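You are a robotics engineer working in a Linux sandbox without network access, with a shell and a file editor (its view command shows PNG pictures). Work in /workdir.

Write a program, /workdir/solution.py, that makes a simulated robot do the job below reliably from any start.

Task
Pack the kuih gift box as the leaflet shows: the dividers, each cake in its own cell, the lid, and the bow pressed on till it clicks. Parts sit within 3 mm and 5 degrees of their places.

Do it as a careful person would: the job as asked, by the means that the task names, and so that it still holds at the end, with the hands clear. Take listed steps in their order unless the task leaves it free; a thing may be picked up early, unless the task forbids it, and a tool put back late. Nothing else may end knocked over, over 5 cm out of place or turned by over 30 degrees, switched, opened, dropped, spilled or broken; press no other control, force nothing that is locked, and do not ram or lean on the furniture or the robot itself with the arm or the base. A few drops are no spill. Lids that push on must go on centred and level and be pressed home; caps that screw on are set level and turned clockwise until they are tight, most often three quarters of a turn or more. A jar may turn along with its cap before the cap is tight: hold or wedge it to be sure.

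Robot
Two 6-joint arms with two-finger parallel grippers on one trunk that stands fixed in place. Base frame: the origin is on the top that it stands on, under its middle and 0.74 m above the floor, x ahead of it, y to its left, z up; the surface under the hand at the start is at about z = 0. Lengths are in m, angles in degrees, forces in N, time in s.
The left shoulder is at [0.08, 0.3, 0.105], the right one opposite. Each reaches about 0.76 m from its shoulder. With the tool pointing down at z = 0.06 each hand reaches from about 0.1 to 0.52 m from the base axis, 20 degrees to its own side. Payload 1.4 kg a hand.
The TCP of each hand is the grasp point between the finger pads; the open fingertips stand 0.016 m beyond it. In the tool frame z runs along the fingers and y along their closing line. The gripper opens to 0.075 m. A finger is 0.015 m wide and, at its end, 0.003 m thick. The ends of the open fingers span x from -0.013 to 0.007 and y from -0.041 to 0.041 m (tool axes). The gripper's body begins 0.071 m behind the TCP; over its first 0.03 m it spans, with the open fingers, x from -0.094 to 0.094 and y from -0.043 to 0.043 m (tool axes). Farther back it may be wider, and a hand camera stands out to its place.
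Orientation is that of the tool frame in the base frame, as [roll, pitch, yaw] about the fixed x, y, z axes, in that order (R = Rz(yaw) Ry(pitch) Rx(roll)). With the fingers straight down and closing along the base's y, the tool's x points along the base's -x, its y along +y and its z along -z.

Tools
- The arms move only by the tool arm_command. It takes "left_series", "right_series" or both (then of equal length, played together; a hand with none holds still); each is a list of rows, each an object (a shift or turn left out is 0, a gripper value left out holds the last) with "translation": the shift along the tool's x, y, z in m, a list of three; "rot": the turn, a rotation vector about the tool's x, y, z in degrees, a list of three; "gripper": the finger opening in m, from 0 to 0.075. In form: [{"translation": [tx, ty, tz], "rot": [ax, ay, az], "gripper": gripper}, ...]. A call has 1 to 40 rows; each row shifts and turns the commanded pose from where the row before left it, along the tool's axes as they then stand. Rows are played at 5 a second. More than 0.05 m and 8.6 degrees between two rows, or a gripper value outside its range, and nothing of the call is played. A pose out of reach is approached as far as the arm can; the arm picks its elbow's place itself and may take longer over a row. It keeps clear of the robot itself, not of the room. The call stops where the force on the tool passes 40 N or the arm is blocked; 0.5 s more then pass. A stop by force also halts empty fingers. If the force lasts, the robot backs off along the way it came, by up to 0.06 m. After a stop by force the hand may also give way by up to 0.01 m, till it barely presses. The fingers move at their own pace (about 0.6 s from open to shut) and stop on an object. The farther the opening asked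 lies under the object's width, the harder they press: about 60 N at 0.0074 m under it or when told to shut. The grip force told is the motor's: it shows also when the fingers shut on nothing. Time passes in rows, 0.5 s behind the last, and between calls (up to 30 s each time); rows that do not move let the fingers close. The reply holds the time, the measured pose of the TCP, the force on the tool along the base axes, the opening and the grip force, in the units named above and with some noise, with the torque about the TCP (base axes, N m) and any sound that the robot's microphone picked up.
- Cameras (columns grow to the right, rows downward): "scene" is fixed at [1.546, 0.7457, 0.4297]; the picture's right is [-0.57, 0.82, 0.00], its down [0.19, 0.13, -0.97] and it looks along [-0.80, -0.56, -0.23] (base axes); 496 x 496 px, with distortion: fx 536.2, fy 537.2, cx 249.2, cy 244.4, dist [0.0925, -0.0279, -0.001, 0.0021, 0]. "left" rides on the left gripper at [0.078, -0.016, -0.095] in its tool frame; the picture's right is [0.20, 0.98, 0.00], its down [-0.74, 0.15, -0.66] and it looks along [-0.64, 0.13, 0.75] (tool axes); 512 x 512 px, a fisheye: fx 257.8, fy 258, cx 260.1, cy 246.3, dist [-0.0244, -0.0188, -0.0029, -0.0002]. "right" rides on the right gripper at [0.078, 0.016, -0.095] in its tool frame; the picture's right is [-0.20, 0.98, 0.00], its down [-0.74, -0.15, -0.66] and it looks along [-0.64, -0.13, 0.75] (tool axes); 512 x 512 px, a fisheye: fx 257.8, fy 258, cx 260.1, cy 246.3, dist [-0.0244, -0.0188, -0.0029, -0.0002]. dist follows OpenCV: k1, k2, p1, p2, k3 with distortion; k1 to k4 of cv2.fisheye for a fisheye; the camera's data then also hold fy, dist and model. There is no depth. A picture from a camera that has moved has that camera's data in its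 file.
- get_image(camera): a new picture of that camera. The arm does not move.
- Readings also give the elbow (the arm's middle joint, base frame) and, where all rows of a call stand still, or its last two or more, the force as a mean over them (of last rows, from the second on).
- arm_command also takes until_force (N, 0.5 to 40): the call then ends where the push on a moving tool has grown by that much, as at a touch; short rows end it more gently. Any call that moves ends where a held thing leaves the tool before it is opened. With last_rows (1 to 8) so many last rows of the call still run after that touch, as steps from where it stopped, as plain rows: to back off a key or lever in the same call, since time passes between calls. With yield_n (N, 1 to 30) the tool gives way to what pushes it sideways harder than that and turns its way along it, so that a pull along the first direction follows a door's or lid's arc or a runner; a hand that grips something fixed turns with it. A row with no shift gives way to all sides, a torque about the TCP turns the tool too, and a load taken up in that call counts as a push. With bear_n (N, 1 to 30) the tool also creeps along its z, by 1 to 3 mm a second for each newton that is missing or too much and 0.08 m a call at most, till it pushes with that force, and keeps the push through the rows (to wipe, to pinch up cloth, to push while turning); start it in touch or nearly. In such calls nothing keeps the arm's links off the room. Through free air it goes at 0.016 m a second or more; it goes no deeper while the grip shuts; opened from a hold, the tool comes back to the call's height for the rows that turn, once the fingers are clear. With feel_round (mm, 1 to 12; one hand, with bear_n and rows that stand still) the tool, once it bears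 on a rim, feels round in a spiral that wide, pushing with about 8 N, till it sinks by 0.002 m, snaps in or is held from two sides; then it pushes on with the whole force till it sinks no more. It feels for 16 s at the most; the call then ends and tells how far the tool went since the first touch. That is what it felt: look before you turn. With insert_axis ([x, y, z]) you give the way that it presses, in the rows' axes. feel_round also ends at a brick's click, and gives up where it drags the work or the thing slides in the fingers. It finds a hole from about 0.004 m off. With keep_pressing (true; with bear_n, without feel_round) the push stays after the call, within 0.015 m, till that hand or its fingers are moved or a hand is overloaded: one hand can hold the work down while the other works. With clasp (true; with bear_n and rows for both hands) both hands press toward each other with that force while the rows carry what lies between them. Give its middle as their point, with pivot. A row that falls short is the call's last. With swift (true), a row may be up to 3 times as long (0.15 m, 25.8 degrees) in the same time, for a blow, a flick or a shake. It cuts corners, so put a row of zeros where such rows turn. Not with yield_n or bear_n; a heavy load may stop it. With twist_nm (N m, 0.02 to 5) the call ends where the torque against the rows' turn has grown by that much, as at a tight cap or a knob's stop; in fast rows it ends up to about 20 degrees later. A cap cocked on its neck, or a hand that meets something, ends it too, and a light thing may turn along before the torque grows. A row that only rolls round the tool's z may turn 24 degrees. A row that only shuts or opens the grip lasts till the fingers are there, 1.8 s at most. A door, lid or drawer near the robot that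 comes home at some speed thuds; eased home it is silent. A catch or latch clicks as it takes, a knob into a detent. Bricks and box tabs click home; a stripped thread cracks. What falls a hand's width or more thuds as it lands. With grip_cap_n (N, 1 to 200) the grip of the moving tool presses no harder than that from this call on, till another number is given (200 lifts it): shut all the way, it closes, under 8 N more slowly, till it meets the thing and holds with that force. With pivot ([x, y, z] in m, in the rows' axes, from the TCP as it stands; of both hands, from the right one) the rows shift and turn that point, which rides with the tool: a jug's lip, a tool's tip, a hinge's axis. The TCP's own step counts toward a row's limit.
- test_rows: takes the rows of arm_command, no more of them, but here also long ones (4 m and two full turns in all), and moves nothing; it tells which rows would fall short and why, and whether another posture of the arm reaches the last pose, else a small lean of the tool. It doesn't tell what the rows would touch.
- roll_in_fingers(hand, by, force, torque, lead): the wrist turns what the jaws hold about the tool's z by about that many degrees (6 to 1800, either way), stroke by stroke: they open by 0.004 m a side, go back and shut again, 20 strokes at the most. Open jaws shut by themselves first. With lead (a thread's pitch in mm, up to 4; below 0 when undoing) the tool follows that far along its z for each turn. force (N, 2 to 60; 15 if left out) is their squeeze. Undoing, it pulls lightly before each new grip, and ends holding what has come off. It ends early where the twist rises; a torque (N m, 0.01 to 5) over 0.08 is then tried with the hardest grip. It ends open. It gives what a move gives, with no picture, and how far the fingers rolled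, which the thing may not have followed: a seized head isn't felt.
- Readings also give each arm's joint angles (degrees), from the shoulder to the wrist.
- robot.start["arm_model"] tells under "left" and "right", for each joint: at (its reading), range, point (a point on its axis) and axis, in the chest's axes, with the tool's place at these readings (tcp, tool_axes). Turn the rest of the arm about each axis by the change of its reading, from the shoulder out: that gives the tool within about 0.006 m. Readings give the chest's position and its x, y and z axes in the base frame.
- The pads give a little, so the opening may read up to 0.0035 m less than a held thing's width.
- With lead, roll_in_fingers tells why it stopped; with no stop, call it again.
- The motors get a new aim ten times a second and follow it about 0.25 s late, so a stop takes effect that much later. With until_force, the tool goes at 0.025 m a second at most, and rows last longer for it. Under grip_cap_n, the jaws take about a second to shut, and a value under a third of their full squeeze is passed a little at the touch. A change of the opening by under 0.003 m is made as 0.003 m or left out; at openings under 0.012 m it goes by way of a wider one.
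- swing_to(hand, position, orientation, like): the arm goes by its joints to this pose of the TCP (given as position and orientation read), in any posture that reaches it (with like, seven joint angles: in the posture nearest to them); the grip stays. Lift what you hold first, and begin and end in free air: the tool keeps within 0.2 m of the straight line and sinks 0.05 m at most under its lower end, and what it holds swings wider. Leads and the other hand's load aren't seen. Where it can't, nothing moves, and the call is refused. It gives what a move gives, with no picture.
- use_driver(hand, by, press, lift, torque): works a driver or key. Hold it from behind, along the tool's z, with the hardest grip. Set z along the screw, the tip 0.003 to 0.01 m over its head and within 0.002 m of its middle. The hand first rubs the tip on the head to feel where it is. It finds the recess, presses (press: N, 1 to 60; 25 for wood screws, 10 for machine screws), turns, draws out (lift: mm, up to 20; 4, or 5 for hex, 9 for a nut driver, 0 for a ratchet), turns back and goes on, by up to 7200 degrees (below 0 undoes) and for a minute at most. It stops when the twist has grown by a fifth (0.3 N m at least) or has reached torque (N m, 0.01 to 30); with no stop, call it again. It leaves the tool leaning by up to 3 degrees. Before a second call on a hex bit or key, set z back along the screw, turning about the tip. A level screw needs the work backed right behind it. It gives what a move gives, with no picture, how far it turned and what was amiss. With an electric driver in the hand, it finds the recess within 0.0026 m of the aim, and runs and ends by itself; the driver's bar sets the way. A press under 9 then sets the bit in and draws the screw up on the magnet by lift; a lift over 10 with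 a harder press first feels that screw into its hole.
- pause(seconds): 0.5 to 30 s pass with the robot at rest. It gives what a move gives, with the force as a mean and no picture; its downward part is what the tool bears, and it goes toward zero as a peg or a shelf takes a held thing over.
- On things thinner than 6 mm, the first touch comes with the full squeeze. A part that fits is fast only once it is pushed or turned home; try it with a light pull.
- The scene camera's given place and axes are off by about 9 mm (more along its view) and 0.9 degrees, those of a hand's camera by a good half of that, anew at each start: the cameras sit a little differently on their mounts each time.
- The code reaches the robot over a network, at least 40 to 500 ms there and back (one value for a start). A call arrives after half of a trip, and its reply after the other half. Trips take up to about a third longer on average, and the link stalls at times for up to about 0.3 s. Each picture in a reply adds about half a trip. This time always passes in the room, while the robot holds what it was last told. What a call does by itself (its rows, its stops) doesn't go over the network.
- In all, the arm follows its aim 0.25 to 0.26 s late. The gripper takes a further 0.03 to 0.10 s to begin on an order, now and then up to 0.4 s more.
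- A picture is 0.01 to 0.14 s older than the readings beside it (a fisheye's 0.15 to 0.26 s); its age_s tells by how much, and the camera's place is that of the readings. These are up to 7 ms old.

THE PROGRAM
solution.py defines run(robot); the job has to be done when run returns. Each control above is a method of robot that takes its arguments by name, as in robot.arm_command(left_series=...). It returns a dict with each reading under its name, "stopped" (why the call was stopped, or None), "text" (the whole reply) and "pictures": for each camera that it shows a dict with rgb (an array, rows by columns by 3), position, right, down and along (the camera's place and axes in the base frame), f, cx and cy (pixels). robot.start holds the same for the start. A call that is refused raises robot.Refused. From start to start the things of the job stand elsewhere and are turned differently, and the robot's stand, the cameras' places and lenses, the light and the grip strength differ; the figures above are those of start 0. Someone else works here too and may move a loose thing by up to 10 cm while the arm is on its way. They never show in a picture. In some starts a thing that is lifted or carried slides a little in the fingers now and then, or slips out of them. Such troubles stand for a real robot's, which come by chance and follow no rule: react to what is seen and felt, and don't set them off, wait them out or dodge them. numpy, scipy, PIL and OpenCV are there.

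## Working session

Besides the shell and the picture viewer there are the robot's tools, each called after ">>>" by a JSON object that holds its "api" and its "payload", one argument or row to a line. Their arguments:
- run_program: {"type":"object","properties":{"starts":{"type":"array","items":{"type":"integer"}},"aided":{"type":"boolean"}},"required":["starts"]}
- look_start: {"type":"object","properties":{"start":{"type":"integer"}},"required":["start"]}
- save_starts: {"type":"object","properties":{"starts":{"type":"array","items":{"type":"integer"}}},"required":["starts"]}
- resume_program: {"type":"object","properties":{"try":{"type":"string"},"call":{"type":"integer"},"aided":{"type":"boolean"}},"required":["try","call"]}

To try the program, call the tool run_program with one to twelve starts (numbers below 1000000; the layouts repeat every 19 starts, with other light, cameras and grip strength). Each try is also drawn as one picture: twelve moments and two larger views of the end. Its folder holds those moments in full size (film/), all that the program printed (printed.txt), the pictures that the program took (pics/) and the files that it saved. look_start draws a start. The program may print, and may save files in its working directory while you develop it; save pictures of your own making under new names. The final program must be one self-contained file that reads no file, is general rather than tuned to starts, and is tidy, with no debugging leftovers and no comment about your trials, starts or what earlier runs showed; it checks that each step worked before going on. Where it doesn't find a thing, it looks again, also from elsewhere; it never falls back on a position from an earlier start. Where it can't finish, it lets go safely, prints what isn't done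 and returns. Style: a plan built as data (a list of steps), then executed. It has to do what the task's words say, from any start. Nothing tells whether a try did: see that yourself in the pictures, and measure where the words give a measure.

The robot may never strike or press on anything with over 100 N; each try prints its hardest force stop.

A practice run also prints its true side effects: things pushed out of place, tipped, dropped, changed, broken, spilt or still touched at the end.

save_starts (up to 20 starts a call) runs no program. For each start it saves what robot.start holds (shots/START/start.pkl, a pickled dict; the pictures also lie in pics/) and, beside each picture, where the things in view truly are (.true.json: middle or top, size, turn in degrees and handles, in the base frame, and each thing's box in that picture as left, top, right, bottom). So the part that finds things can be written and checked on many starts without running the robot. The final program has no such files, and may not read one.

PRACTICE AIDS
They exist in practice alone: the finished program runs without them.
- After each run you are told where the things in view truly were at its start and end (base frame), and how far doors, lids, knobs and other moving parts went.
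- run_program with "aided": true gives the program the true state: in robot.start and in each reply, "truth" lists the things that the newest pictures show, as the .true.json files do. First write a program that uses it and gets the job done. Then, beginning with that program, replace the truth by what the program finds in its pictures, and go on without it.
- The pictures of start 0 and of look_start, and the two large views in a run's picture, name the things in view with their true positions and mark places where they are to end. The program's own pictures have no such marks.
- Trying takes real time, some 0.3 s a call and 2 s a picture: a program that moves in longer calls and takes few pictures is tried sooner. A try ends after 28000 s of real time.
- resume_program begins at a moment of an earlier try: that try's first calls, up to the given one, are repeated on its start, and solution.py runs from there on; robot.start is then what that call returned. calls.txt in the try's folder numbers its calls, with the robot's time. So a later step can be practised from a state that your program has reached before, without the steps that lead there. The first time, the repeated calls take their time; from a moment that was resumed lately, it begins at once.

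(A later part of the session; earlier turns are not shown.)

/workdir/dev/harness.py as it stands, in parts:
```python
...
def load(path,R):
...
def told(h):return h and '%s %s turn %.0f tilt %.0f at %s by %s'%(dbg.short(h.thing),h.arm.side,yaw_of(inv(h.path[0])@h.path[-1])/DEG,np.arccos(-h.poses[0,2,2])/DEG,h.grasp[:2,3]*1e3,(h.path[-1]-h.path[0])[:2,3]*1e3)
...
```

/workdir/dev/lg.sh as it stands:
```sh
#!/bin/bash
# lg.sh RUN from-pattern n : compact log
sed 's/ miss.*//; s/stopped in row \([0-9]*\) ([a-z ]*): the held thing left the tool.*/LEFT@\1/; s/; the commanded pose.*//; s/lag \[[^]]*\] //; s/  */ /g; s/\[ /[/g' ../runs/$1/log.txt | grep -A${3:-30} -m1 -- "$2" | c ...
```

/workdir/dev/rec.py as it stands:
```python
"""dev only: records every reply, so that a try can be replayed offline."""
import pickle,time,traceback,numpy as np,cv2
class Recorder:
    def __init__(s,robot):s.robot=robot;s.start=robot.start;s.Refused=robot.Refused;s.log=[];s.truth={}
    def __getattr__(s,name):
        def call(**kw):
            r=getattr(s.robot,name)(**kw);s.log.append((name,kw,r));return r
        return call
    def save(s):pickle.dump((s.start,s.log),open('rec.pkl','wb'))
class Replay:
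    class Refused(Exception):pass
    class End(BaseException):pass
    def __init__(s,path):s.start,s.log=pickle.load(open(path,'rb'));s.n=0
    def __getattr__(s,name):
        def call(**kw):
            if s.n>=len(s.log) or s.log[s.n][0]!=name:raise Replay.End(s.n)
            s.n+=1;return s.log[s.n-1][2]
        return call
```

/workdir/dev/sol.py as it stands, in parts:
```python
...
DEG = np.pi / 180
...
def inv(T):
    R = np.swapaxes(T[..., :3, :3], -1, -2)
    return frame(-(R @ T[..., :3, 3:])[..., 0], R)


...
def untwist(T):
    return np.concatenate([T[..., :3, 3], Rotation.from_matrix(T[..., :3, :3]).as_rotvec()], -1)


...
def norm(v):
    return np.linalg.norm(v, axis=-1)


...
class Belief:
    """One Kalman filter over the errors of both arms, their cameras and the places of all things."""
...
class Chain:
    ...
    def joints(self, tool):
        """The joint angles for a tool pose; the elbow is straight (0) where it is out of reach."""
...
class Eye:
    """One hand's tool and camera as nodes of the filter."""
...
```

```bash
cd /workdir/dev; cat src/e_eye.py; sed -n 1,140p src/i_ways.py; cat xr.py build.py
```

```text
IN_PADS = spread(3, .4, 3, .5, 3, .5)           # how far a held thing may slide unnoticed, in the tool's axes


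class Thing(Node):
    """A thing on the table. Its pose counts once it is found; it is missed while it is not seen where it was."""

    def __init__(self, belief, kind):
        super().__init__(belief, None, np.eye(4), np.zeros(6))
        self.kind, self.shape, self.bulk = kind, SHAPES[kind], BULKS[kind]
        self.found, self.missed, self.seen, self.merit = False, False, -2, 0.
        self.family, self.taken_at, self.home = kind.split()[-1], None, None
        self.period = PERIODS.get(kind, 90) * DEG

    def put(self, parent, pose, sigma):
        super().put(parent, pose, sigma)
        self.shape = (TOPS if isinstance(parent, Thing) and self.kind in TOPS else SHAPES)[self.kind]

    def forget(self):
        super().forget()
        self.found = self.missed = False

    def play(self):
        """The ways in which a held thing may slide in the pads, in its own axes; the lid may also spin."""
        own = spread(.3, .3, .3, .1, .1, 3 * (self.kind == 'lid'))
        return np.c_[adjoint(inv(self.local)) * IN_PADS, np.diag(own)]

    def squeeze(self, opening):
        """A cake or the bow gives way between the pads."""
        if self.family in ('cake', 'bow'):
            shape = SHAPES[self.kind]
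            self.shape = shape.squeezed(self.local[1, :3], np.clip(opening / 2 / shape.high[1], .5, 1))


GROUND = Shape([('table', brick((-1500, 1500), (-1500, 1500), (-10, 0)))])
WOBBLE = spread(.6, .6, .6, .15, .15, .15)      # what the arm's model leaves unexplained in a new posture
BLUR = spread(.25, .25, .25, .12, .12, .12)     # what a match gets wrong however clear the picture is
NUDGE = spread(3, 3, .3, .1, .1, 3)             # how far a resting thing may have been pushed unnoticed


class Eye:
    """One hand's tool and camera as nodes of the filter."""

    def __init__(self, belief, side, start):
        self.belief, self.side = belief, side
        self.chain = Chain(start['arm_model'][side], np.round(start['chest position'], 3))
        picture = start['pictures'][side]
        axes = np.array([picture['right'], picture['down'], picture['along']]).T
        read = self.told(start)
        self.flange = Flange(belief, self.chain, self.chain.joints(read))
        self.tool = Node(belief, self.flange, np.eye(4), WOBBLE)
        mount = inv(read) @ frame(picture['position'], Rotation.from_matrix(axes).as_matrix())
        self.camera = Node(belief, self.tool, mount, spread(3.5, 3.5, 3.5, .5, .5, .5))
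        self.opening, self.balance, self.view, self.merits = start[side + '_width'], PALETTE[0], None, []

    def told(self, reply):
        turn = Rotation.from_euler('xyz', reply[self.side + '_orientation'], degrees=True)
        return frame(reply[self.side + '_position'], turn.as_matrix())

    def moved(self, q):
        """Takes in new motor angles: the gears' play changes sides and the unexplained error fades."""
        flange, change = self.flange, q - self.flange.q
        flange.q, flange.lash = q, np.clip(flange.lash - change[0], -flange.LASH, flange.LASH)
        keep = np.exp(-norm(change) / .6)
        self.tool.local = twist(keep * untwist(self.tool.local))
        self.belief.loosen(self.tool, WOBBLE * np.sqrt(1 - keep ** 2), keep)

    def take(self, picture, empty):
        """Makes a picture the current view; empty fingers in it tell how the camera sits."""
        self.view = View(picture, self.camera.pose, self.balance)
        self.balance, hand = self.view.balance, hand_shape(round(self.opening / MM * 2) / 2)
        if empty:
            match = self.match(self.tool, hand, [], spread(.3, .3, .3, .1, .1, .1))
            if match.share > .5:
                self.accept(self.tool, match, spread(.5, .3, .5, .5, .5, .5))
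        self.view.cover(hand, inv(self.camera.local))

    def relation(self, node):
        """How a node's pose as the camera sees it depends on the filter's state."""
        return adjoint(inv(node.pose)) @ (node.jacobian() - self.camera.jacobian())

    def scene(self, things):
        seen_from = inv(self.camera.pose)
        return [(GROUND, seen_from)] + [(thing.shape, seen_from @ thing.pose) for thing in things]

    def match(self, node, shape, others, slack):
        J = self.relation(node)
        doubt = J @ self.belief.cover @ J.T + covariance(slack)
        return Match(self.view, shape, inv(self.camera.pose) @ node.pose, doubt, self.scene(others))

    def accept(self, node, match, blur=BLUR, slack=None):
        """Feeds a match to the filter. One that disagrees with it is put down to the thing having moved."""
        J, soften = self.relation(node), np.linalg.inv(np.eye(6) + match.weight * blur ** 2)
        weight, pull = soften @ match.weight, soften @ match.pull
        doubt = J @ self.belief.cover @ J.T
        scaled = np.linalg.solve(np.eye(6) + weight @ doubt, pull)
        rest = match.offset - doubt @ scaled
        match.surprise = scaled @ doubt @ scaled + rest @ weight @ rest
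        if slack is not None and match.surprise > 20:
            self.belief.loosen(node, slack)
        self.belief.fuse(J, weight, pull)
# ---------------------------------------------------------------- choosing grips

def pinch(x, low, tilt):
    """The tool in a thing's axes, its pads at x and its lowest point at low (mm), tilted by so many degrees."""
    rise = 9 * np.sin(abs(tilt) * DEG) + 8 * np.cos(tilt * DEG)
    return shift(x * MM, 0, (low + rise) * MM) @ leaning(tilt) @ shift(2 * MM, 0, -6 * MM)


def fingertip(tilt):
    """The tool, tilted by so many degrees, with its shut fingertips at the origin."""
    return leaning(tilt) @ shift(-np.minimum(3 + np.asarray(tilt) / 3, 6.5) * MM, 0, -14.5 * MM)


def side_tip(tilt, roll):
    """The tool, tilted, splayed and rolled onto either side, with its lower fingertip at the origin."""
    return leaning(tilt) @ about(2, roll * np.pi / 2) @ shift(-3 * MM, roll * (SPLAY / 2 + 2.7 * MM), -14 * MM)


@contextlib.contextmanager
def supposing(places):
    """Lets things stand elsewhere, each on what it stands on now, for the length of a thought."""
    known = {thing: thing.local for thing in places}
    try:
        for thing in places:
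            thing.local = places[thing]
        yield
    finally:
        for thing in places:
            thing.local = known[thing]


def shares(parts):
    """Weights for these parts by which each family counts the same."""
    families = [part.family for part in parts]
    return np.array([1 / families.count(family) / len(set(families)) for family in families])


class Hold:
    """The ways to grip a kind of thing: variants (tool pose, cost), each in all turns of the thing's symmetry.

    The fingers open by spare beyond its width, and never shut farther on a soft thing than it gives (mm).
    """

    def __init__(self, turns, variants, width, spare, force, give=None):
        poses, costs = zip(*variants)
        self.turns = about(2, np.arange(turns) * 2 * np.pi / turns)[:, None]
        self.grasps = self.turns @ np.array(poses)
        self.costs, self.width, self.spare, self.force = np.array(costs), width * MM, spare * MM, force
        self.shut = (width - give) * MM if give else 0


def upright(low, tilts, cost=0):
    return [(pinch(0, low, tilt), cost + ((tilt - 12) / 30) ** 2) for tilt in tilts]


CAKE_TILTS = (-8, 2, 12, 20, 28, 35, 42)
DIVIDER = Hold(2, [(pinch(x, 12.5, tilt), (tilt / 50) ** 4 + max(-x - 50 + tilt / 3, 0) ** 2 / 1500)
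                   for x in (-77, -70, -62, -54, -46, -8) for tilt in (0, 10, 20, 28, 35, 41, 46, 50, 53, 55)]
               + [(pinch(-83, 12.5, tilt), (tilt / 50) ** 4 + .5) for tilt in (46, 50, 53, 56, 59)], 3, 14, 200)
HOLDS = {
    'yellow divider': DIVIDER,
    'white divider': DIVIDER,
    **{tint + ' cake': Hold(4, upright(6, CAKE_TILTS) + upright(13, CAKE_TILTS, 1.5), 32, 18.4, 1, 7.7)
       for tint in ('pink', 'yellow', 'blue', 'green')},
    'red cake': Hold(24, upright(4.5, CAKE_TILTS), 34, 18.7, 1, 8),
    'lid': Hold(4, [(about(2, turn * DEG) @ pose, cost) for turn in range(0, 90, 15)
                    for pose, cost in upright(21.5, (0, 10, 18, 25, 32, 38, 44))], 15.6, 22, 200),
    'bow': Hold(24, upright(13, CAKE_TILTS), 45, 17, 4, 13.5),
    'box': Hold(4, [(shift(0, 91.5 * MM) @ about(2, turn) @ pinch(x, 23, tilt), (tilt / 45) ** 2 + abs(x) / 150)
                    for turn in (0, np.pi) for x in (-59, 0, 59) for tilt in (0, 12, 24, 36, 46)], 3, 18, 30),
}
RUN_UP = 7.3 * MM       # gentle fingers shut 3 mm at a time: from this far off their third step takes a soft thing
PICK_LIFTS = ((0, 0), (.012, .003), (.028, .028))       # up and back along the tool: at the thing, above it, hovering
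PUT_LIFTS = ((0, 0), (.05, 0))
DRAW = 55 * MM                                          # how far a divider may be drawn out and still stand in its slot
SPLAY = 50 * MM
LID_BEARINGS = square(78, 16, 3)                        # where a fingertip may bear on the lid to slide it (mm)
FOOTPRINTS = dict(box=(92, 92), lid=(96, 96), rack=(89, 60))      # half their sides (mm)


def footing(plan, thing, poses):
    """The least room round a flat thing at each pose."""
    points = np.array(brick(*np.linspace(-1, 1, 13) * np.c_[list(FOOTPRINTS[thing.kind])], [0]))
    return View.sample(plan, World.cells(apply(poses, points * MM))).min(-1)


class Slides:
    """The poses to which a flat thing can be slid over a floor plan, and how long the way to each is."""

    def __init__(self, thing, plan, turns=0):
        nodes = np.moveaxis(np.mgrid[-35:36, -35:36, -turns:turns + 1], 0, -1)
        self.nodes, self.start, self.pitch = nodes.reshape(-1, 3), thing.pose, np.array([.012, .012, 7.5 * DEG])
        home, room = len(self.nodes) // 2, np.full(len(self.nodes), -1.)
        poses = self.poses(self.nodes)
        roomy = View.sample(plan, World.cells(poses[:, :3, 3])) > min(FOOTPRINTS[thing.kind]) * MM - .015
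        roomy[home] = True
        room[roomy] = footing(plan, thing, poses[roomy])
        free = np.flatnonzero(room >= min(room[home] - MM, 2 * MM))
        a, b = free[cKDTree(self.nodes[free]).query_pairs(1.8, output_type='ndarray').T]
        tight = np.exp(.5 - (room[a] + room[b]) / .015)
        weights = norm((self.nodes[a] - self.nodes[b]) * self.pitch * [1, 1, .15]) * (1 + 3 * tight)
        self.lengths, self.before = dijkstra(csr_matrix((weights, (a, b)), room.shape * 2), False, home, True)
        self.goals = np.flatnonzero(np.isfinite(self.lengths))

    def poses(self, nodes):
        x, y, turn = (nodes * self.pitch).T
        return shift(x, y) @ self.start @ about(2, turn)

    def path(self, goal):
        """The poses on the way to a goal, smoothed."""
        way = [goal]
        while self.before[way[0]] >= 0:
            way.insert(0, self.before[way[0]])
        nodes = self.nodes[np.pad(way, 2, 'edge')]
        return self.poses((nodes[:-2] + nodes[1:-1] + nodes[2:]) / 3)


@dataclass
class Way:
    """One way to put a part in: the arm, the thing, the tool in the thing's axes and the thing's place in the box."""
    cost: float
    arm: Arm
    thing: Thing
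    grasp: np.ndarray
    place: np.ndarray


@dataclass
class Haul:
    """One way to slide a thing: the fingers' opening, its poses and the tool's, and where things stand after it."""
    arm: Arm
    thing: Thing
    opening: float
    path: np.ndarray
    poses: np.ndarray
    after: dict

    @property
    def grasp(self):
        return inv(self.path[0]) @ self.poses[0]
import sys;sys.path.insert(0,'/workdir/dev')
from harness import *
def job(W):
    try:steps(W,range(K0,K1));print('ALL DONE')
    except Setback as e:print('GAVE UP',e);ck(W,'fail')
    W.let_go()
def run(robot):main(robot,job,resume='RUN/ck_K0.pkl')
import glob,sys
def source(upto='z'):
    return '\n\n'.join(open(f).read().rstrip('\n')+'\n' for f in sorted(glob.glob('/workdir/dev/src/*.py')) if f.split('/')[-1][0]<=upto)
def load(upto='z',name='sol'):
    open(f'/workdir/dev/{name}.py','w').write(source(upto))
if __name__=='__main__':
    load()
    if len(sys.argv)>1:open('/workdir/solution.py','w').write(source() if sys.argv[1]=='final' else open(sys.argv[1]).read())
```

```bash
cd /workdir/dev; W=200 ./lg.sh 076_start107 "CK 28" 110 | cut -c1-190
```

```text
CK 28 409
STEP press the lid on
WAY lid right 2.3 tilt 44 at [4.9 -2.8 36.4]
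WAY lid right 2.3 tilt 44 at [4.9 -2.8 36.4]
 410 t720 l 20 p [207.3 426.4 319. ] F [1.2 -1.1 -1.5] w40.3 g0.0 
 411 t724 r 12 p [421.9 -254.8 254.5] F [-1.1 -1.2 -0.3] w38.0 g0.1 
 412 t727 r 12 p [624.7 -153.3 85. ] F [-4.1 -1.3 -0.4] w38.0 g0.0 
look 124 right lid:84,92/1686/4275/132 
 414 t730 r 6 p [641. -155.9 50.7] F [-11.5 -3.5 -1.9] w38.0 g0.1 
look 125 right lid:81,97/1835/7611/121 
 416 t732 r 4 p [643.5 -155.8 37.7] F [0.7 0.6 1.6] w38.0 g0.0 
 417 t733 r 3 p [644.7 -157.4 34.2] F [0.5 0.6 0.1] w38.0 g0.1 
 418 t735 r 3 p [643.8 -157.8 34.1] F [2.5 1.4 -0.8] w38.0 g0.0 
 419 t736 r 3 p [643.7 -156.9 35.9] F [-3.2 -1.3 -1.2] w38.0 g0.0 
 420 t738 r 2 p [643.9 -156.2 36.1] F [2. 0.7 0.1] w14.8 g52.8 
 421 t740 r 7 p [640.3 -156.3 79.4] F [-2.8 -0.7 -1.3] w14.8 g53.2 
look 126 right lid:69,89/1680/9826/95 inhand [21. 0.1 30.5 152.3 -40.2 -61.4]
 423 t746 r 25 p [351.7 237.7 104.2] F [-2.8 -4.7 -2.6] w14.8 g52.9 
look 127 right lid:62,97/1700/9544/86 box:53,71/930/9222/72 inhand [21.3 0. 30.4 152. -40.2 -61.9]
 425 t749 r 5 p [350.4 240.5 78.9] F [2. 4.1 0.6] w14.8 g52.9 
look 128 right lid:60,97/1700/9625/81 box:16,54/790/8097/52 inhand [21.4 0. 30.4 151.8 -40.2 -62.1]
 427 t752 r 3 p [350.3 240.3 76. ] F [4.9 8.9 0.8] w14.8 g53.4 
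 428 t753 r 3 p [350.6 240.3 77.6] F [-1.1 -1.2 -1.9] w14.8 g53.1 
 429 t755 r 3 p [351.3 242. 81.5] F [2.9 4.8 -0.2] w14.8 g52.7 
 430 t756 r 3 p [351. 241.7 81.4] F [0.5 0.7 -1.7] w14.8 g52.9 
 431 t757 r 3 p [351.1 241.2 80.8] F [3. 4.5 0. ] w14.8 g53.4 
look 129 right lid:62,97/1700/9547/80 box:30,61/735/11110/57 inhand [21.5 -0. 30.4 151.7 -40.3 -62.3]
 433 t760 r 3 p [350.7 241.5 81.5] F [-1.2 -2.1 -1.4] w14.8 g53.3 
 434 t761 r 3 p [351.3 240.8 81.8] F [1.6 3.2 -0.4] w14.8 g53.1 
 435 t763 r 3 p [351.5 241.1 79.9] F [4.8 7.4 0.7] w14.8 g53.1 
 436 t764 r 3 p [350.9 241.8 81.5] F [-2.4 -4.1 -2.6] w14.8 g53.3 
 437 t766 r 7 p [350.6 241.2 66.6] F [1.6 2.9 -1. ] w14.8 g53.4 
 438 t768 r 3 p [351.2 242.7 62. ] F [2.4 3.5 1.3] w14.8 g53.1 
 439 t769 r 3 p [351.7 243.7 61.5] F [3.7 6.1 3.5] w14.8 g53.0 
 440 t770 r 3 p [351.8 243.4 60.3] F [2. 2.5 4. ] w14.8 g53.2 
 441 t772 r 3 p [351.9 243.6 60.5] F [1. 0.3 7.6] w14.8 g53.3 
 442 t773 r 3 p [351.7 243.8 59.9] F [0.1 -0.8 7.8] w14.8 g52.8 
 443 t774 r 3 p [351.6 243.9 59.4] F [-0.6 -1.4 9.6] w14.8 g52.6 
 444 t776 r 3 p [351.4 244.2 58.7] F [-0.2 -3.2 13.6] w14.8 g53.4 
 445 t777 r 3 p [350.7 244.5 58.4] F [-1.7 -5. 13.2] w14.8 g53.1 
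 446 t779 r 3 p [350.3 244.9 58.2] F [-2.7 -6.8 13.8] w14.8 g53.1 
 447 t780 r 3 p [354. 252.5 57.4] F [-4. -8.5 11.6] w14.8 g52.7 
 448 t781 r 3 p [354. 252.7 57. ] F [-2.7 -6.9 15. ] w14.8 g52.8 
 449 t783 r 4 p [354.4 252.4 60.3] F [-1.3 -0.9 -1.2] w14.8 g52.6 
 450 t784 r 2 p [355.4 253.6 61.5] F [0.7 0.7 0.1] w27.8 g0.1 
 451 t787 r 8 p [358.1 255.8 114.7] F [-1.2 -3.1 -0.8] w27.8 g0.0 
look 130 right lid:63,87/1555/3549/129 
 453 t790 r 8 p [330.9 200.7 138. ] F [3. 5. 1.3] w27.8 g0.1 
look 131 right lid:77,90/1380/3627/129 
SITS lid False [-7.1 -8.7 -0.6] 0.4 2.2
SETBACK the lid does not sit right
 455 t792 r 4 p [321.8 183.4 123.4] F [0.9 3. 0.3] w27.8 g0.2 
look 132 right lid:54,85/1304/2955/113 
SITS lid False [-7.3 -8.4 -0.4] 0.2 2.2
WAY lid left 0.4 tilt 18 at [-1.9 -3.3 37. ]
 457 t798 r 25 p [206.2 -432.7 316. ] F [1.6 1. -0.2] w27.8 g0.1 
 458 t802 l 13 p [346.6 261.9 117.2] F [-1.4 0.4 0.2] w37.4 g0.0 
look 133 left lid:70,96/1621/4264/142 
 460 t805 l 7 p [353.2 259.5 78.1] F [0.2 0.6 1.5] w37.4 g0.0 
look 134 left lid:73,96/1705/4831/132 
 462 t807 l 4 p [353.9 259.6 62.9] F [0.4 0.3 1.9] w37.4 g0.1 
 463 t808 l 3 p [353.9 259.5 62.9] F [0. 1. 0.7] w37.4 g0.1 
 464 t810 l 3 p [353.4 258.6 61.9] F [0.9 0.1 1.1] w37.4 g0.0 
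 465 t811 l 2 p [354.1 258. 62.1] F [0.1 0.8 1. ] w15.1 g53.3 
 466 t814 l 8 p [350.4 257.9 108.7] F [0. 0.3 -4. ] w15.1 g53.3 
look 135 left lid:79,92/1650/6281/128 inhand [8.1 -0.1 36.4 82.3 -141.7 -13.2]
 468 t816 l 3 p [347.8 247.8 112.5] F [3.3 -0.3 -0.6] w15.1 g52.9 
look 136 left lid:80,86/1640/6354/129 box:70,81/715/8230/55 MISSED box inhand [8.1 -0.2 36.5 82.4 -141.7 -13.2]
SETBACK the box is not seen
 470 t819 l 4 p [347.7 247.8 112.4] F [1.4 -0.1 -0.5] w15.1 g53.2 
 471 t822 l 11 p [367.3 274.2 98.7] F [-3.1 -0.6 -2. ] w15.1 g53.0 
look 137 left box:67,82/1095/10604/66 inhand [8.1 -0.1 36.2 82.3 -141.7 -13.1]
WAY lid left 0.4 tilt 18 at [-1.8 -3. 37. ]
 473 t829 l 23 p [241.5 227.1 153.6] F [2.9 -0.3 0.6] w15.1 g53.0 
 474 t831 l 4 p [243.1 221.8 113.9] F [2.8 0.4 0.6] w15.1 g53.1 
look 138 left lid:95,96/1330/5042/128 box:31,45/790/8429/23 MISSED box inhand [8.8 -1.2 35.2 81.1 -141.2 -16.2]
SETBACK the box is not seen
 476 t834 l 4 p [241.5 222.1 113.4] F [2.2 0.3 0.1] w15.1 g52.9 
 477 t835 l 4 p [239.9 223. 149.8] F [-1.4 -0.5 -2.7] w15.1 g52.7 
 478 t839 l 13 p [266.6 216. 95.9] F [-0.1 0.5 1.5] w15.1 g53.0 
look 139 left box:14,25/1030/10345/9 MISSED box inhand [8.3 -0.6 35.8 82. -142.2 -14.8]
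 480 t842 l 7 p [271.5 222.9 94.7] F [-2.4 -0.4 -1.1] w15.1 g53.4 
look 140 left box:19,27/1155/10363/24 MISSED box inhand [6.4 -0.4 36.2 84.1 -144.9 -12.2]
 482 t845 l 4 p [268.4 225.9 133. ] F [-0.2 -0.5 -2.5] w15.1 g53.2 
 483 t847 l 8 p [264. 238.1 102.4] F [2.7 -0.6 0.2] w15.1 g53.0 
look 141 left box:21,29/1145/9081/27 MISSED box inhand [6.3 -0.3 36.4 84.2 -145.1 -11.9]
 485 t852 l 14 p [275.9 296.6 321.8] F [-0.2 -1.1 -2. ] w74.6 g0.0 
look 142 left MISSED box inhand [6.3 -0.3 36.4 84.2 -145.1 -11.9]
 487 t856 l 12 p [290.4 137.6 248.1] F [-2.3 1.6 -3.3] w50.4 g0.2 
look 143 left inhand [6.3 -0.3 36.4 84.2 -145.1 -11.9]
WAY lid left 0.2 tilt 14 at [-1.1 -2.7 36.8]
 489 t860 l 11 p [235.6 220.8 114.5] F [0.9 -0.7 0.9] w50.4 g0.0 
look 144 left lid:37,39/1690/5958/68 box:24,41/650/7583/30 MISSED box,lid inhand [6.3 -0.3 36.4 84.2 -145.1 -11.9]
SETBACK the lid is not seen
 491 t863 l 4 p [235.3 220.9 114.2] F [0.5 -0.4 0.5] w50.4 g0.2 
 492 t865 l 7 p [251.3 240. 122. ] F [-0.1 0. -0.7] w50.4 g0.1 
look 145 left lid:41,55/791/2101/80 MISSED lid,rc,yd,wd,pc,yc,bc,gc,yd,wd,pc,yc,bc 
 494 t868 l 4 p [250.2 238. 123.2] F [2. 0.1 1.3] w50.4 g0.0 
look 146 left lid:41,54/1156/3252/60 MISSED rc,pc,yd,pc,yc,bc 
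WAY lid left 1.1 tilt 10 at [-0.8 -2.9 36.5]
 496 t872 l 7 p [242. 237.9 99.5] F [2.1 -0.4 1.3] w37.4 g0.1 
look 147 left lid:49,59/1297/2522/43 MISSED rc,yd,pc,yc,bc 
 498 t875 l 7 p [246.6 239.4 60.7] F [-1.6 -0.1 5.2] w37.4 g0.1 
look 148 left lid:46,59/1395/2785/44 MISSED rc,yd,pc,yc,bc 
 500 t878 l 4 p [246.5 239.4 59.9] F [-1.4 0.5 20.2] w37.2 g0.1 
SETBACK the hand met something
 501 t880 l 9 p [245.9 240.1 103.4] F [-1.6 0.6 -2.5] w37.4 g0.0 
WAY lid left 1.0 tilt 25 at [-1.1 -4.2 37.1]
 502 t882 l 4 p [236.6 237.3 92.5] F [1.6 0.2 2. ] w37.4 g0.0 
look 149 left lid:51,67/1298/2512/48 MISSED rc,yd,pc,yc,bc 
SETBACK the lid is not seen
```

```bash
cd /workdir/dev; cat stiff.py | head -50; grep -n "t77[0-9] \|t78[0-3] " ../runs/076_start107/log.txt | cut -c1-150; ls ../runs | tail -20
```

```text
from harness import *
import glob
X=[];Y=[]
for f in sorted(glob.glob('../runs/*/rec.pkl')):
    st,lg=pickle.load(open(f,'rb'))
    B=Belief();arms={s:Eye(B,s,st) for s in('left','right')}
    aim={s:arms[s].told(st) for s in arms};prev={s:None for s in arms}
    for n,k,r in lg:
        if n!='arm_command':continue
        for s,a in arms.items():
            rows=k.get(s+'_series')
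            if not rows:continue
            for row in rows:aim[s]=aim[s]@twist(np.r_[row.get('translation',[0,0,0]),np.array(row.get('rot',[0,0,0]))*DEG])
            T=a.told(r);q=a.chain.joints(T)
            if r['stopped']:aim[s]=T;prev[s]=None;continue
            poses=a.chain.tool(q+1e-6*np.eye(7,6,-1))
            J=np.c_[(poses[1:,:3,3]-poses[0,:3,3]),untwist(poses[1:]@inv(poses[0]))[:,3:]]/1e-6
            tau=J@np.r_[r[s+'_ft_force'],r[s+'_torque']];lag=a.chain.joints(aim[s])-q
            if prev[s] is not None:X.append(lag-prev[s][0]);Y.append(tau-prev[s][1])
            prev[s]=(lag,tau)
X=np.array(X)/DEG;Y=np.array(Y);print(len(X))
np.set_printoptions(precision=3)
for j in range(6):
    ok=abs(X[:,j])<1.5;k=(X[ok,j]@Y[ok,j])/(X[ok,j]@X[ok,j]);print(j,'Nm/deg',round(k,3),'corr',np.corrcoef(X[ok,j],Y[ok,j])[0,1].round(2),'sd',X[ok,j].std().round(2),Y[ok,j].std().round(2))
548:  440 t770 r 3 p [351.8 243.4  60.3] lag [ -2.5   0.2 -14.3] F [2.  2.5 4. ] w14.8 g53.2  
549:  441 t772 r 3 p [351.9 243.6  60.5] lag [ -1.1  -0.8 -22.5] F [1.  0.3 7.6] w14.8 g53.3  
550:  442 t773 r 3 p [351.7 243.8  59.9] lag [ -0.8  -1.  -29.8] F [ 0.1 -0.8  7.8] w14.8 g52.8  
551:  443 t774 r 3 p [351.6 243.9  59.4] lag [ -0.8  -1.1 -37.3] F [-0.6 -1.4  9.6] w14.8 g52.6  
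552:  444 t776 r 3 p [351.4 244.2  58.7] lag [ -0.5  -1.4 -44.6] F [-0.2 -3.2 13.6] w14.8 g53.4  
553:  445 t777 r 3 p [350.7 244.5  58.4] lag [ -0.6  -1.3 -50.5] F [-1.7 -5.  13.2] w14.8 g53.1  
554:  446 t779 r 3 p [350.3 244.9  58.2] lag [ -0.6  -1.5 -57.3] F [-2.7 -6.8 13.8] w14.8 g53.1  
555:  447 t780 r 3 p [354.  252.5  57.4] lag [ -4.4  -9.1 -62.5] F [-4.  -8.5 11.6] w14.8 g52.7  
556:  448 t781 r 3 p [354.  252.7  57. ] lag [ -4.3  -9.3 -70.1] F [-2.7 -6.9 15. ] w14.8 g52.8  
557:  449 t783 r 4 p [354.4 252.4  60.3] lag [-0.7  0.5 -5.3] F [-1.3 -0.9 -1.2] w14.8 g52.6  
073_start100
073_start101
073_start102
073_start103
073_start104
073_start105
074_start105
075_start106
075_start107
075_start108
075_start109
075_start48
075_start56
076_start106
076_start107
076_start108
076_start109
076_start48
076_start56
077_start108
```

```bash
cd /workdir/dev; cat > pr.py <<'E'
from harness import *
import glob
S=[]
for f in sorted(glob.glob('../runs/07[0-6]*/rec.pkl'))+sorted(glob.glob('../runs/06[5-9]*/rec.pkl')):
    try:st,lg=pickle.load(open(f,'rb'))
    except Exception:continue
    if 'arm_model' not in st:continue
    B=Belief();arms={s:Eye(B,s,st) for s in('left','right')};cur=[];last={}
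    for n,k,r in lg:
        if n!='arm_command' or not isinstance(r,dict):continue
        for s,a in arms.items():
            rows=k.get(s+'_series')
            if not rows:continue
            T=a.told(r)
            d=T[:3,:3]@rows[0]['translation']
            press=len(rows)==3 and np.abs(rows[0]['rot']).max()<1e-6 and np.abs(rows[1]['translation']).max()<1e-9 and d[2]<-.0025 and norm(d[:2])<.001
            rec=(T,np.array(r.get(s+'_mean force',r[s+'_ft_force'])),np.array(r[s+'_torque']),np.array(rows[0]['translation']))
            if press:cur.append(rec)
            else:
                if len(cur)>3:S.append((f.split('/')[2],s,a.chain,cur))
                cur=[]
pickle.dump(S,open('/tmp/pr.pkl','wb'))
for name,s,ch,cur in S:
    T0,F0=cur[0][:2];T1,F1=cur[-1][:2];u=(T0[:3,3]-ch.base)*[1,1,0];r=norm(u);u/=r;v=np.cross([0,0,1],u);R=np.array([u,v,[0,0,1]])
    q=ch.joints(T0)
    print(name[4:],s[0],'r%.0f'%(r*1e3),'tilt%.0f el%.0f'%(np.arccos(-T0[2,2])/DEG,q[2]/DEG),'n%d'%len(cur),'deep%.0f'%sum(norm(c[3])*1e3 for c in cur[1:]),'F',R@F1,'dp',R@(T1-T0)[:3,3]*1e3,'dR',R@(T0[:3,:3]@untwist(inv(T0)@T1)[3:])/DEG)
E
python3 pr.py | sed 's/  */ /g; s/\[ /[/g' | tail -48
```

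```text
Traceback (most recent call last):
  File "/workdir/dev/pr.py", line 8, in <module>
    B=Belief();arms={s:Eye(B,s,st) for s in('left','right')};cur=[];last={}
                       ~~~^^^^^^^^
  File "/workdir/dev/sol.py", line 915, in __init__
    picture = start['pictures'][side]
              ~~~~~~~~~~~~~~~~~^^^^^^
KeyError: 'left'
```

```bash
cd /workdir/dev; sed -i "s/if 'arm_model' not in st:continue/if 'arm_model' not in st or 'left' not in st['pictures']:continue/" pr.py; python3 pr.py | sed 's/  */ /g; s/\[ /[/g; s/start//' | tail -44
```

```text
31 r r613 tilt44 el40 n9 deep61 F [-7.7 0.6 16. ] dp [0. 0.1 -4. ] dR [0.1 -2.8 0.1]
32 r r568 tilt39 el50 n7 deep48 F [-4.3 0. 15.2] dp [1. -0.4 -2.8] dR [-0.5 -2.4 -0.4]
33 r r550 tilt37 el52 n8 deep48 F [-6.2 0.5 15.6] dp [-0.4 -0.3 -3.1] dR [-0. -2.7 -0.1]
36 r r492 tilt36 el68 n6 deep37 F [-4.9 1.6 15.4] dp [0.2 -1.1 -2.5] dR [-0.8 -1.8 0.4]
22 r r511 tilt46 el78 n7 deep42 F [-10.5 1.7 17. ] dp [0.1 -0.6 -2.7] dR [-1. -2. -0.6]
32 r r576 tilt39 el44 n8 deep56 F [-4.3 1.2 15.6] dp [0. 0.3 -3.1] dR [-0.4 -3.2 -0.3]
34 r r501 tilt38 el74 n5 deep32 F [-5. 0.7 15.4] dp [0.1 -0.5 -2. ] dR [-0.3 -1.5 -0.1]
35 r r479 tilt26 el63 n6 deep36 F [-1.2 0.4 15.7] dp [0.4 -0.5 -2.3] dR [-0.2 -2. 0. ]
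105 r r559 tilt41 el58 n7 deep44 F [-5.2 1.7 15.8] dp [0.4 -0.2 -3.3] dR [-0.3 -2.3 0.1]
106 r r571 tilt42 el54 n8 deep50 F [-7.7 1.7 15.5] dp [1.6 0.6 -2.6] dR [-1.2 -2.1 0.1]
107 r r616 tilt45 el37 n11 deep75 F [-7.3 -0.9 15. ] dp [10.1 1.1 -5. ] dR [0.6 -5.8 0.2]
109 r r602 tilt49 el54 n7 deep48 F [-6.3 1. 15. ] dp [-0.3 0. -3.6] dR [-0.1 -2. 0.1]
48 r r543 tilt41 el64 n6 deep39 F [-4.7 0.1 15.4] dp [0.1 0.8 -2.5] dR [-0.1 -1.9 0.2]
23 r r516 tilt35 el64 n6 deep37 F [-4.5 1.5 15. ] dp [0.6 -1. -2.4] dR [-0.8 -2. -0.4]
23 r r516 tilt34 el59 n5 deep32 F [1.5 0.3 4.1] dp [15.9 -0.9 -10.2] dR [-0.1 -5. -0.1]
24 r r600 tilt45 el48 n8 deep56 F [-7. 0. 15.4] dp [0.9 0.1 -4. ] dR [-0. -2.4 0.1]
25 r r551 tilt46 el68 n7 deep43 F [-8.3 -1.2 16.1] dp [-0.1 0.9 -2.8] dR [0.5 -2. 0.1]
```

```bash
cd /workdir/dev; sed -i "s/norm(d\[:2\])<.001/norm(d[:2])<.003/; s/len(cur)>3/len(cur)>1/" pr.py; python3 pr.py | sed 's/  */ /g; s/\[ /[/g; s/start//' | tail -50; ls ../runs/*/rec.pkl | wc -l; grep -c "CK 29" ../runs/07[0-6]*/log.txt | grep -c ":1"
```

```text
28 l r310 tilt35 el121 n3 deep16 F [-8.2 0.9 17.4] dp [0.3 0.1 -0.7] dR [-0.1 -1.1 -0.1]
31 r r613 tilt44 el40 n9 deep61 F [-7.7 0.6 16. ] dp [0. 0.1 -4. ] dR [0.1 -2.8 0.1]
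32 r r568 tilt39 el50 n7 deep48 F [-4.3 0. 15.2] dp [1. -0.4 -2.8] dR [-0.5 -2.4 -0.4]
33 r r550 tilt37 el52 n8 deep48 F [-6.2 0.5 15.6] dp [-0.4 -0.3 -3.1] dR [-0. -2.7 -0.1]
33 l r455 tilt24 el62 n2 deep8 F [3.3 0.4 7.2] dp [-0.7 -0.3 -1.2] dR [0. -0.5 0. ]
36 r r492 tilt36 el68 n6 deep37 F [-4.9 1.6 15.4] dp [0.2 -1.1 -2.5] dR [-0.8 -1.8 0.4]
22 r r511 tilt46 el78 n7 deep42 F [-10.5 1.7 17. ] dp [0.1 -0.6 -2.7] dR [-1. -2. -0.6]
22 r r518 tilt30 el53 n2 deep4 F [4.4 0.3 5.7] dp [0.5 0.1 -0.3] dR [0. -0.1 0. ]
22 l r252 tilt3 el93 n2 deep8 F [2.4 0.6 11.8] dp [-0.2 -0.1 -1.5] dR [0.1 -1.3 0. ]
32 r r576 tilt39 el44 n8 deep56 F [-4.3 1.2 15.6] dp [0. 0.3 -3.1] dR [-0.4 -3.2 -0.3]
32 l r408 tilt48 el110 n2 deep4 F [0.6 -0.1 3.3] dp [1.6 0.4 -1.1] dR [-0. -0.4 0.1]
32 l r415 tilt17 el65 n3 deep16 F [2.9 0.3 11.5] dp [-0.3 -0.2 -2. ] dR [0.1 -0.9 0. ]
34 r r501 tilt38 el74 n5 deep32 F [-5. 0.7 15.4] dp [0.1 -0.5 -2. ] dR [-0.3 -1.5 -0.1]
34 r r502 tilt31 el57 n2 deep8 F [4.2 -0.6 7.6] dp [-0.4 0.2 -1.4] dR [0. -0.9 0. ]
35 r r479 tilt26 el63 n6 deep36 F [-1.2 0.4 15.7] dp [0.4 -0.5 -2.3] dR [-0.2 -2. 0. ]
35 r r480 tilt27 el58 n3 deep16 F [2.7 -0.1 10.6] dp [0.1 -0.2 -1.8] dR [-0. -0.8 -0. ]
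37 l r271 tilt35 el124 n3 deep15 F [-7.9 -2.8 19. ] dp [0.3 0.3 -0.8] dR [0.3 -0.9 -0.2]
40 r r256 tilt18 el112 n3 deep15 F [-1.1 -0. 16.9] dp [0.2 -0. -0.7] dR [0.1 -0.5 0. ]
105 r r559 tilt41 el58 n7 deep44 F [-5.2 1.7 15.8] dp [0.4 -0.2 -3.3] dR [-0.3 -2.3 0.1]
105 l r416 tilt16 el63 n2 deep8 F [4.1 0.6 10.2] dp [-0.4 0.1 -1.5] dR [0. 0. 0.]
106 r r571 tilt42 el54 n8 deep50 F [-7.7 1.7 15.5] dp [1.6 0.6 -2.6] dR [-1.2 -2.1 0.1]
106 l r507 tilt33 el58 n2 deep8 F [1.5 -0. 6.2] dp [0.1 0.4 -1.5] dR [0. -0.6 0.1]
107 r r616 tilt45 el37 n11 deep75 F [-7.3 -0.9 15. ] dp [10.1 1.1 -5. ] dR [0.6 -5.8 0.2]
109 r r602 tilt49 el54 n7 deep48 F [-6.3 1. 15. ] dp [-0.3 0. -3.6] dR [-0.1 -2. 0.1]
109 l r384 tilt9 el63 n2 deep8 F [4. -0.2 7.9] dp [-0.1 0.2 -1.6] dR [0. -0.5 -0. ]
48 r r543 tilt41 el64 n6 deep39 F [-4.7 0.1 15.4] dp [0.1 0.8 -2.5] dR [-0.1 -1.9 0.2]
48 l r435 tilt16 el56 n2 deep8 F [2.7 0.4 6.9] dp [-0.4 -0.2 -1.5] dR [0. -0.5 0. ]
56 l r271 tilt36 el124 n3 deep13 F [-5.3 -3.3 17.1] dp [0.3 0.4 -0.4] dR [0. -0.4 0. ]
20 l r245 tilt32 el127 n3 deep13 F [-7. -0. 17.6] dp [-0.4 -0.4 -1.6] dR [-0. -0.8 -0.1]
20 l r253 tilt2 el92 n2 deep8 F [3.1 -0.2 13.7] dp [0.1 -0.1 -1.2] dR [-0.1 0. -0. ]
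23 r r516 tilt35 el64 n6 deep37 F [-4.5 1.5 15. ] dp [0.6 -1. -2.4] dR [-0.8 -2. -0.4]
23 r r516 tilt34 el59 n13 deep96 F [2.8 0.4 9.3] dp [44.8 -1.7 -40.8] dR [-0.3 -12.4 -0.1]
24 r r600 tilt45 el48 n8 deep56 F [-7. 0. 15.4] dp [0.9 0.1 -4. ] dR [-0. -2.4 0.1]
24 l r370 tilt7 el65 n2 deep8 F [4.5 0.2 9.3] dp [0.1 0.1 -1.4] dR [0. -0.4 -0. ]
25 r r551 tilt46 el68 n7 deep43 F [-8.3 -1.2 16.1] dp [-0.1 0.9 -2.8] dR [0.5 -2. 0.1]
25 r r553 tilt37 el52 n2 deep4 F [3. 0.2 4.4] dp [0.1 0. -0.5] dR [-0. -0.2 0. ]
25 r r553 tilt39 el49 n2 deep8 F [4.4 -0. 5.7] dp [0.7 -0.7 -1.3] dR [0. -0.6 -0. ]
27 l r258 tilt24 el118 n3 deep16 F [-6.6 0.6 17.9] dp [0. 0.1 -1.2] dR [0.1 -0.9 0. ]
27 l r264 tilt3 el87 n2 deep8 F [4.8 0.4 13.4] dp [-0.2 0. -1.4] dR [0.1 -0.2 -0. ]
118
5
```

```bash
cd /workdir/dev; W=150 ./lg.sh 076_start106 "CK 29" 70 | cut -c1-130 | tail -42
```

```text
 460 t812 l 3 p [240.8 -154.4 27.9] F [-2. 4.5 -1.2] w61.4 g0.0 
 461 t813 l 2 p [241.1 -155. 27.8] F [0.3 -1. 0.2] w52.5 g0.0 
 462 t815 l 5 p [240.9 -154.9 26.7] F [0.2 -0.5 0.3] w35.5 g2.7 
 463 t817 l 2 p [240.9 -154.9 26.7] F [0.1 -0.4 0.5] w35.5 g2.9 
 464 t819 l 8 p [240.6 -153.5 73.7] F [0.4 0.9 -0.5] w35.5 g3.0 
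look 129 left bow:82,98/182/3675/112 inhand [8.2 0. 25.5 -169.9 -22.4 42. ]
 466 t821 r 3 p [206.5 -435.7 320.1] F [-1.8 -0.7 -2.3] w27.8 g0.0 
 467 t825 l 19 p [505.5 62.8 118.7] F [-3.8 2. -2.1] w35.5 g2.5 
look 130 left bow:77,98/174/3691/106 lid:89,94/1664/3387/139 inhand [8.2 0. 25.3 -170. -22.4 41.6]
 469 t828 l 5 p [506.9 62.8 94. ] F [-4.9 2.5 -2.6] w44.2 g8.2 
look 131 left bow:78,95/204/4590/106 lid:92,99/1545/3178/124 inhand [8.2 -0. 25.1 -170. -22.4 41.6]
 471 t830 l 3 p [507.1 62.6 91.3] F [-0.7 0. 1. ] w44.5 g7.7 
 472 t832 l 3 p [507.6 63.3 88.1] F [2.7 -1.5 1. ] w44.5 g7.6 
 473 t833 l 3 p [507.4 63.8 88.9] F [-0.3 -0. -0.8] w44.5 g8.0 
 474 t834 l 3 p [506.8 61.8 89.5] F [-2.2 1.5 -1.3] w44.5 g7.2 
 475 t835 l 3 p [507.4 61.9 88.1] F [2.2 -1.3 0. ] w44.5 g7.8 
look 132 left bow:75,98/214/4640/105 lid:91,97/1530/3229/119 inhand [8.3 -0. 25. -170. -22.4 41.5]
 477 t837 l 3 p [508.1 62.9 87.3] F [-0.1 -0.4 0. ] w44.5 g7.2 
 478 t839 l 3 p [508.4 63.9 87.4] F [2.6 -1.1 0.4] w44.5 g7.5 
 479 t840 l 3 p [505.3 62.8 86.5] F [-0.1 0.4 -0.7] w44.5 g8.4 
 480 t841 l 3 p [507.5 61.8 86.9] F [-1.6 0.8 -0.2] w44.5 g7.4 
 481 t843 l 3 p [507.5 63.1 86.4] F [-1.3 0.5 -0.2] w44.5 g7.1 
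 482 t844 l 5 p [507.5 63.4 74.6] F [2.4 -1. 1.2] w44.5 g7.4 
 483 t846 l 3 p [508. 63.1 70.9] F [4.1 -2.3 2. ] w44.5 g7.1 
 484 t847 l 4 p [507.9 63. 70.7] F [2.3 -2. 0.4] w44.5 g7.2 
 485 t848 l 2 p [508. 63.1 70.6] F [0.1 -0.1 0.3] w57.3 g0.0 
 486 t851 l 7 p [507.7 63.5 120.5] F [-9.9 4.9 -3.9] w57.3 g0.1 
look 133 left bow:67,88/226/3573/117 
SITS bow True [-0.1 -0.3 0.2] 0.5 -29.7
 488 t853 l 3 p [510.8 61.7 125.6] F [6.7 -3.4 2.1] w57.3 g0.0 
 489 t857 l 2 p [510.5 62. 130.3] F [-0.4 0.3 -0.7] w0.0 g42.6 
look 134 left bow:70,88/226/3516/118 lid:88,94/1355/2704/141 
 491 t860 l 7 p [507.5 62.9 100.2] F [4.8 -2.3 1.4] w0.0 g41.9 
 492 t861 l 1 p [508.6 61.7 96.7] F [-0.1 0.5 2. ] w0.0 g41.9 
 493 t862 l 3 p [508.2 61.9 96.3] F [3. -1.3 4.7] w0.0 g41.6 
 494 t863 l 3 p [508.4 62. 94.8] F [1.3 -0.7 6.2] w0.0 g42.1 heard: snap
 495 t865 l 4 p [508.6 61.8 95.5] F [-1.7 0.5 0.6] w0.0 g42.4 
 496 t867 l 8 p [507.9 62.7 145.5] F [-1. 1. 0.] w0.0 g42.2 
look 135 left bow:69,85/212/3093/118 lid:85,96/1205/2350/146 
SITS bow True [0.4 -0.2 0.1] 0.9 -29.7
 498 t872 l 19 p [208.5 424.7 315.9] F [0.9 -0.3 1. ] w0.0 g42.1 
SCORE 15 parts, worst cl 2.2 mm, gc 1 deg | 0.9 0.6 0.7 0.7 1.0 1.2 1.3 0.8 0.4 1.0 1.3 0.8 1.0 2.2 2.2
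```

```bash
cd /workdir/runs; for f in 06[0-9]*/log.txt 07*/log.txt; do awk -v f=${f%/log.txt} '/^CK /{ck=$2} /^SETBACK/{ $1=""; n[ck":"$0]++ } END{s="";for(k in n)s=s" |"k"x"n[k]; if(s!="")print f,s}' $f; done | sed 's/_start/s/; s/ the / /g; s/is //g; s/x1\b//g' | cut -c1-220 | tail -50; cat 073*/printed.txt | head -30
```

```text
061s0  |: way out of reachx2
064s0  |5: pink cake does not sit right |13: grip on lid amiss
064s10  |1: yellow divider does not sit right |13: grip on lid amissx2
064s11  |13: box not seen
064s16  |14: bow nowhere to be seenx6 |14: too many setbacks |14: bow does not sit right
064s3  |10: blue cake does not sit right |11: hand was stopped |5: hand was stopped |10: hand was stopped |13: box not seenx4
064s7  |13: box not seen
065s21  |9: too many setbacks |4: hand was stopped |9: there no way to take green cake to its placex5 |9: hand was stopped |9: green cake does not sit right
065s23  |14: bow caught on its way downx3 |14: arm was stopped on its way
065s24  |14: bow caught on its way down
065s25  |1: yellow divider not where it was |2: white divider caught on its way down |0: yellow divider not seen
071s28  |12: yellow cake not where it was
071s32  |12: hand was stopped |14: too many setbacks |12: yellow cake not where it was |14: bow not seenx7
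071s33  |0: yellow divider not seen |0: white divider not where it was
071s34  |9: too many setbacks |0: box not where it was |8: green cake not where it wasx3 |5: pink cake not seenx5 |0: yellow divider not seen |9: green cake not where it wasx4 |8: green cake not seenx2 |9: green cake not
071s36  |12: yellow cake does not sit right
072s32  |14: bow caught on its way down
072s34  |1: yellow divider caught on its way down
072s35  |9: green cake does not sit right
074s105  |29: bow caught on its way down
076s107  |28: lid not where it was |28: hand met something |28: lid not seenx2 |28: too many setbacks |28: lid does not sit right |28: box not seenx2
076s108  |6: too many setbacks |6: white divider caught on its way downx7
076s109  |15: green cake not where it was
076s56  |14: hand was stopped
Setback: the bow is caught on its way down
The box is packed.
The box is packed.
Setback: the grip on the lid is amiss
The box is packed.
Setback: the yellow divider does not sit right
The box is packed.
The box is packed.
Setback: the box is not where it was
Setback: the box is not seen
Setback: the box is not seen
Setback: the box is not where it was
Setback: the box is not where it was
Setback: the yellow divider is not seen
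Setback: the yellow divider is not seen
Gave up: too many setbacks. Not done: draw far dividers within reach; stand the box for the dividers; put in the yellow divider of picture 2; put in the yellow divider of picture 2; put in the white divider of picture 3; put in the white divider of picture 3; draw a far lid within reach; stand the box for the cakes; put in the yellow cake of picture 4; put in the pink cake of picture 4; put in the blue cake of picture 4; put in the red cake of picture 5; put in the green cake of picture 5; put in the green cake of picture 5; put in the blue cake of picture 6; put in the pink cake of picture 6; put in the yellow cake of picture 6; check the yellow cake of picture 4 again; check the pink cake of picture 4 again; check the blue cake of picture 4 again; check the red cake of picture 5 again; check the green cake of picture 5 again; check the green cake of picture 5 again; check the blue cake of picture 6 again; check the pink cake of picture 6 again; check the yellow cake of picture 6 again; press the lid on; press the bow on till it clicks
```

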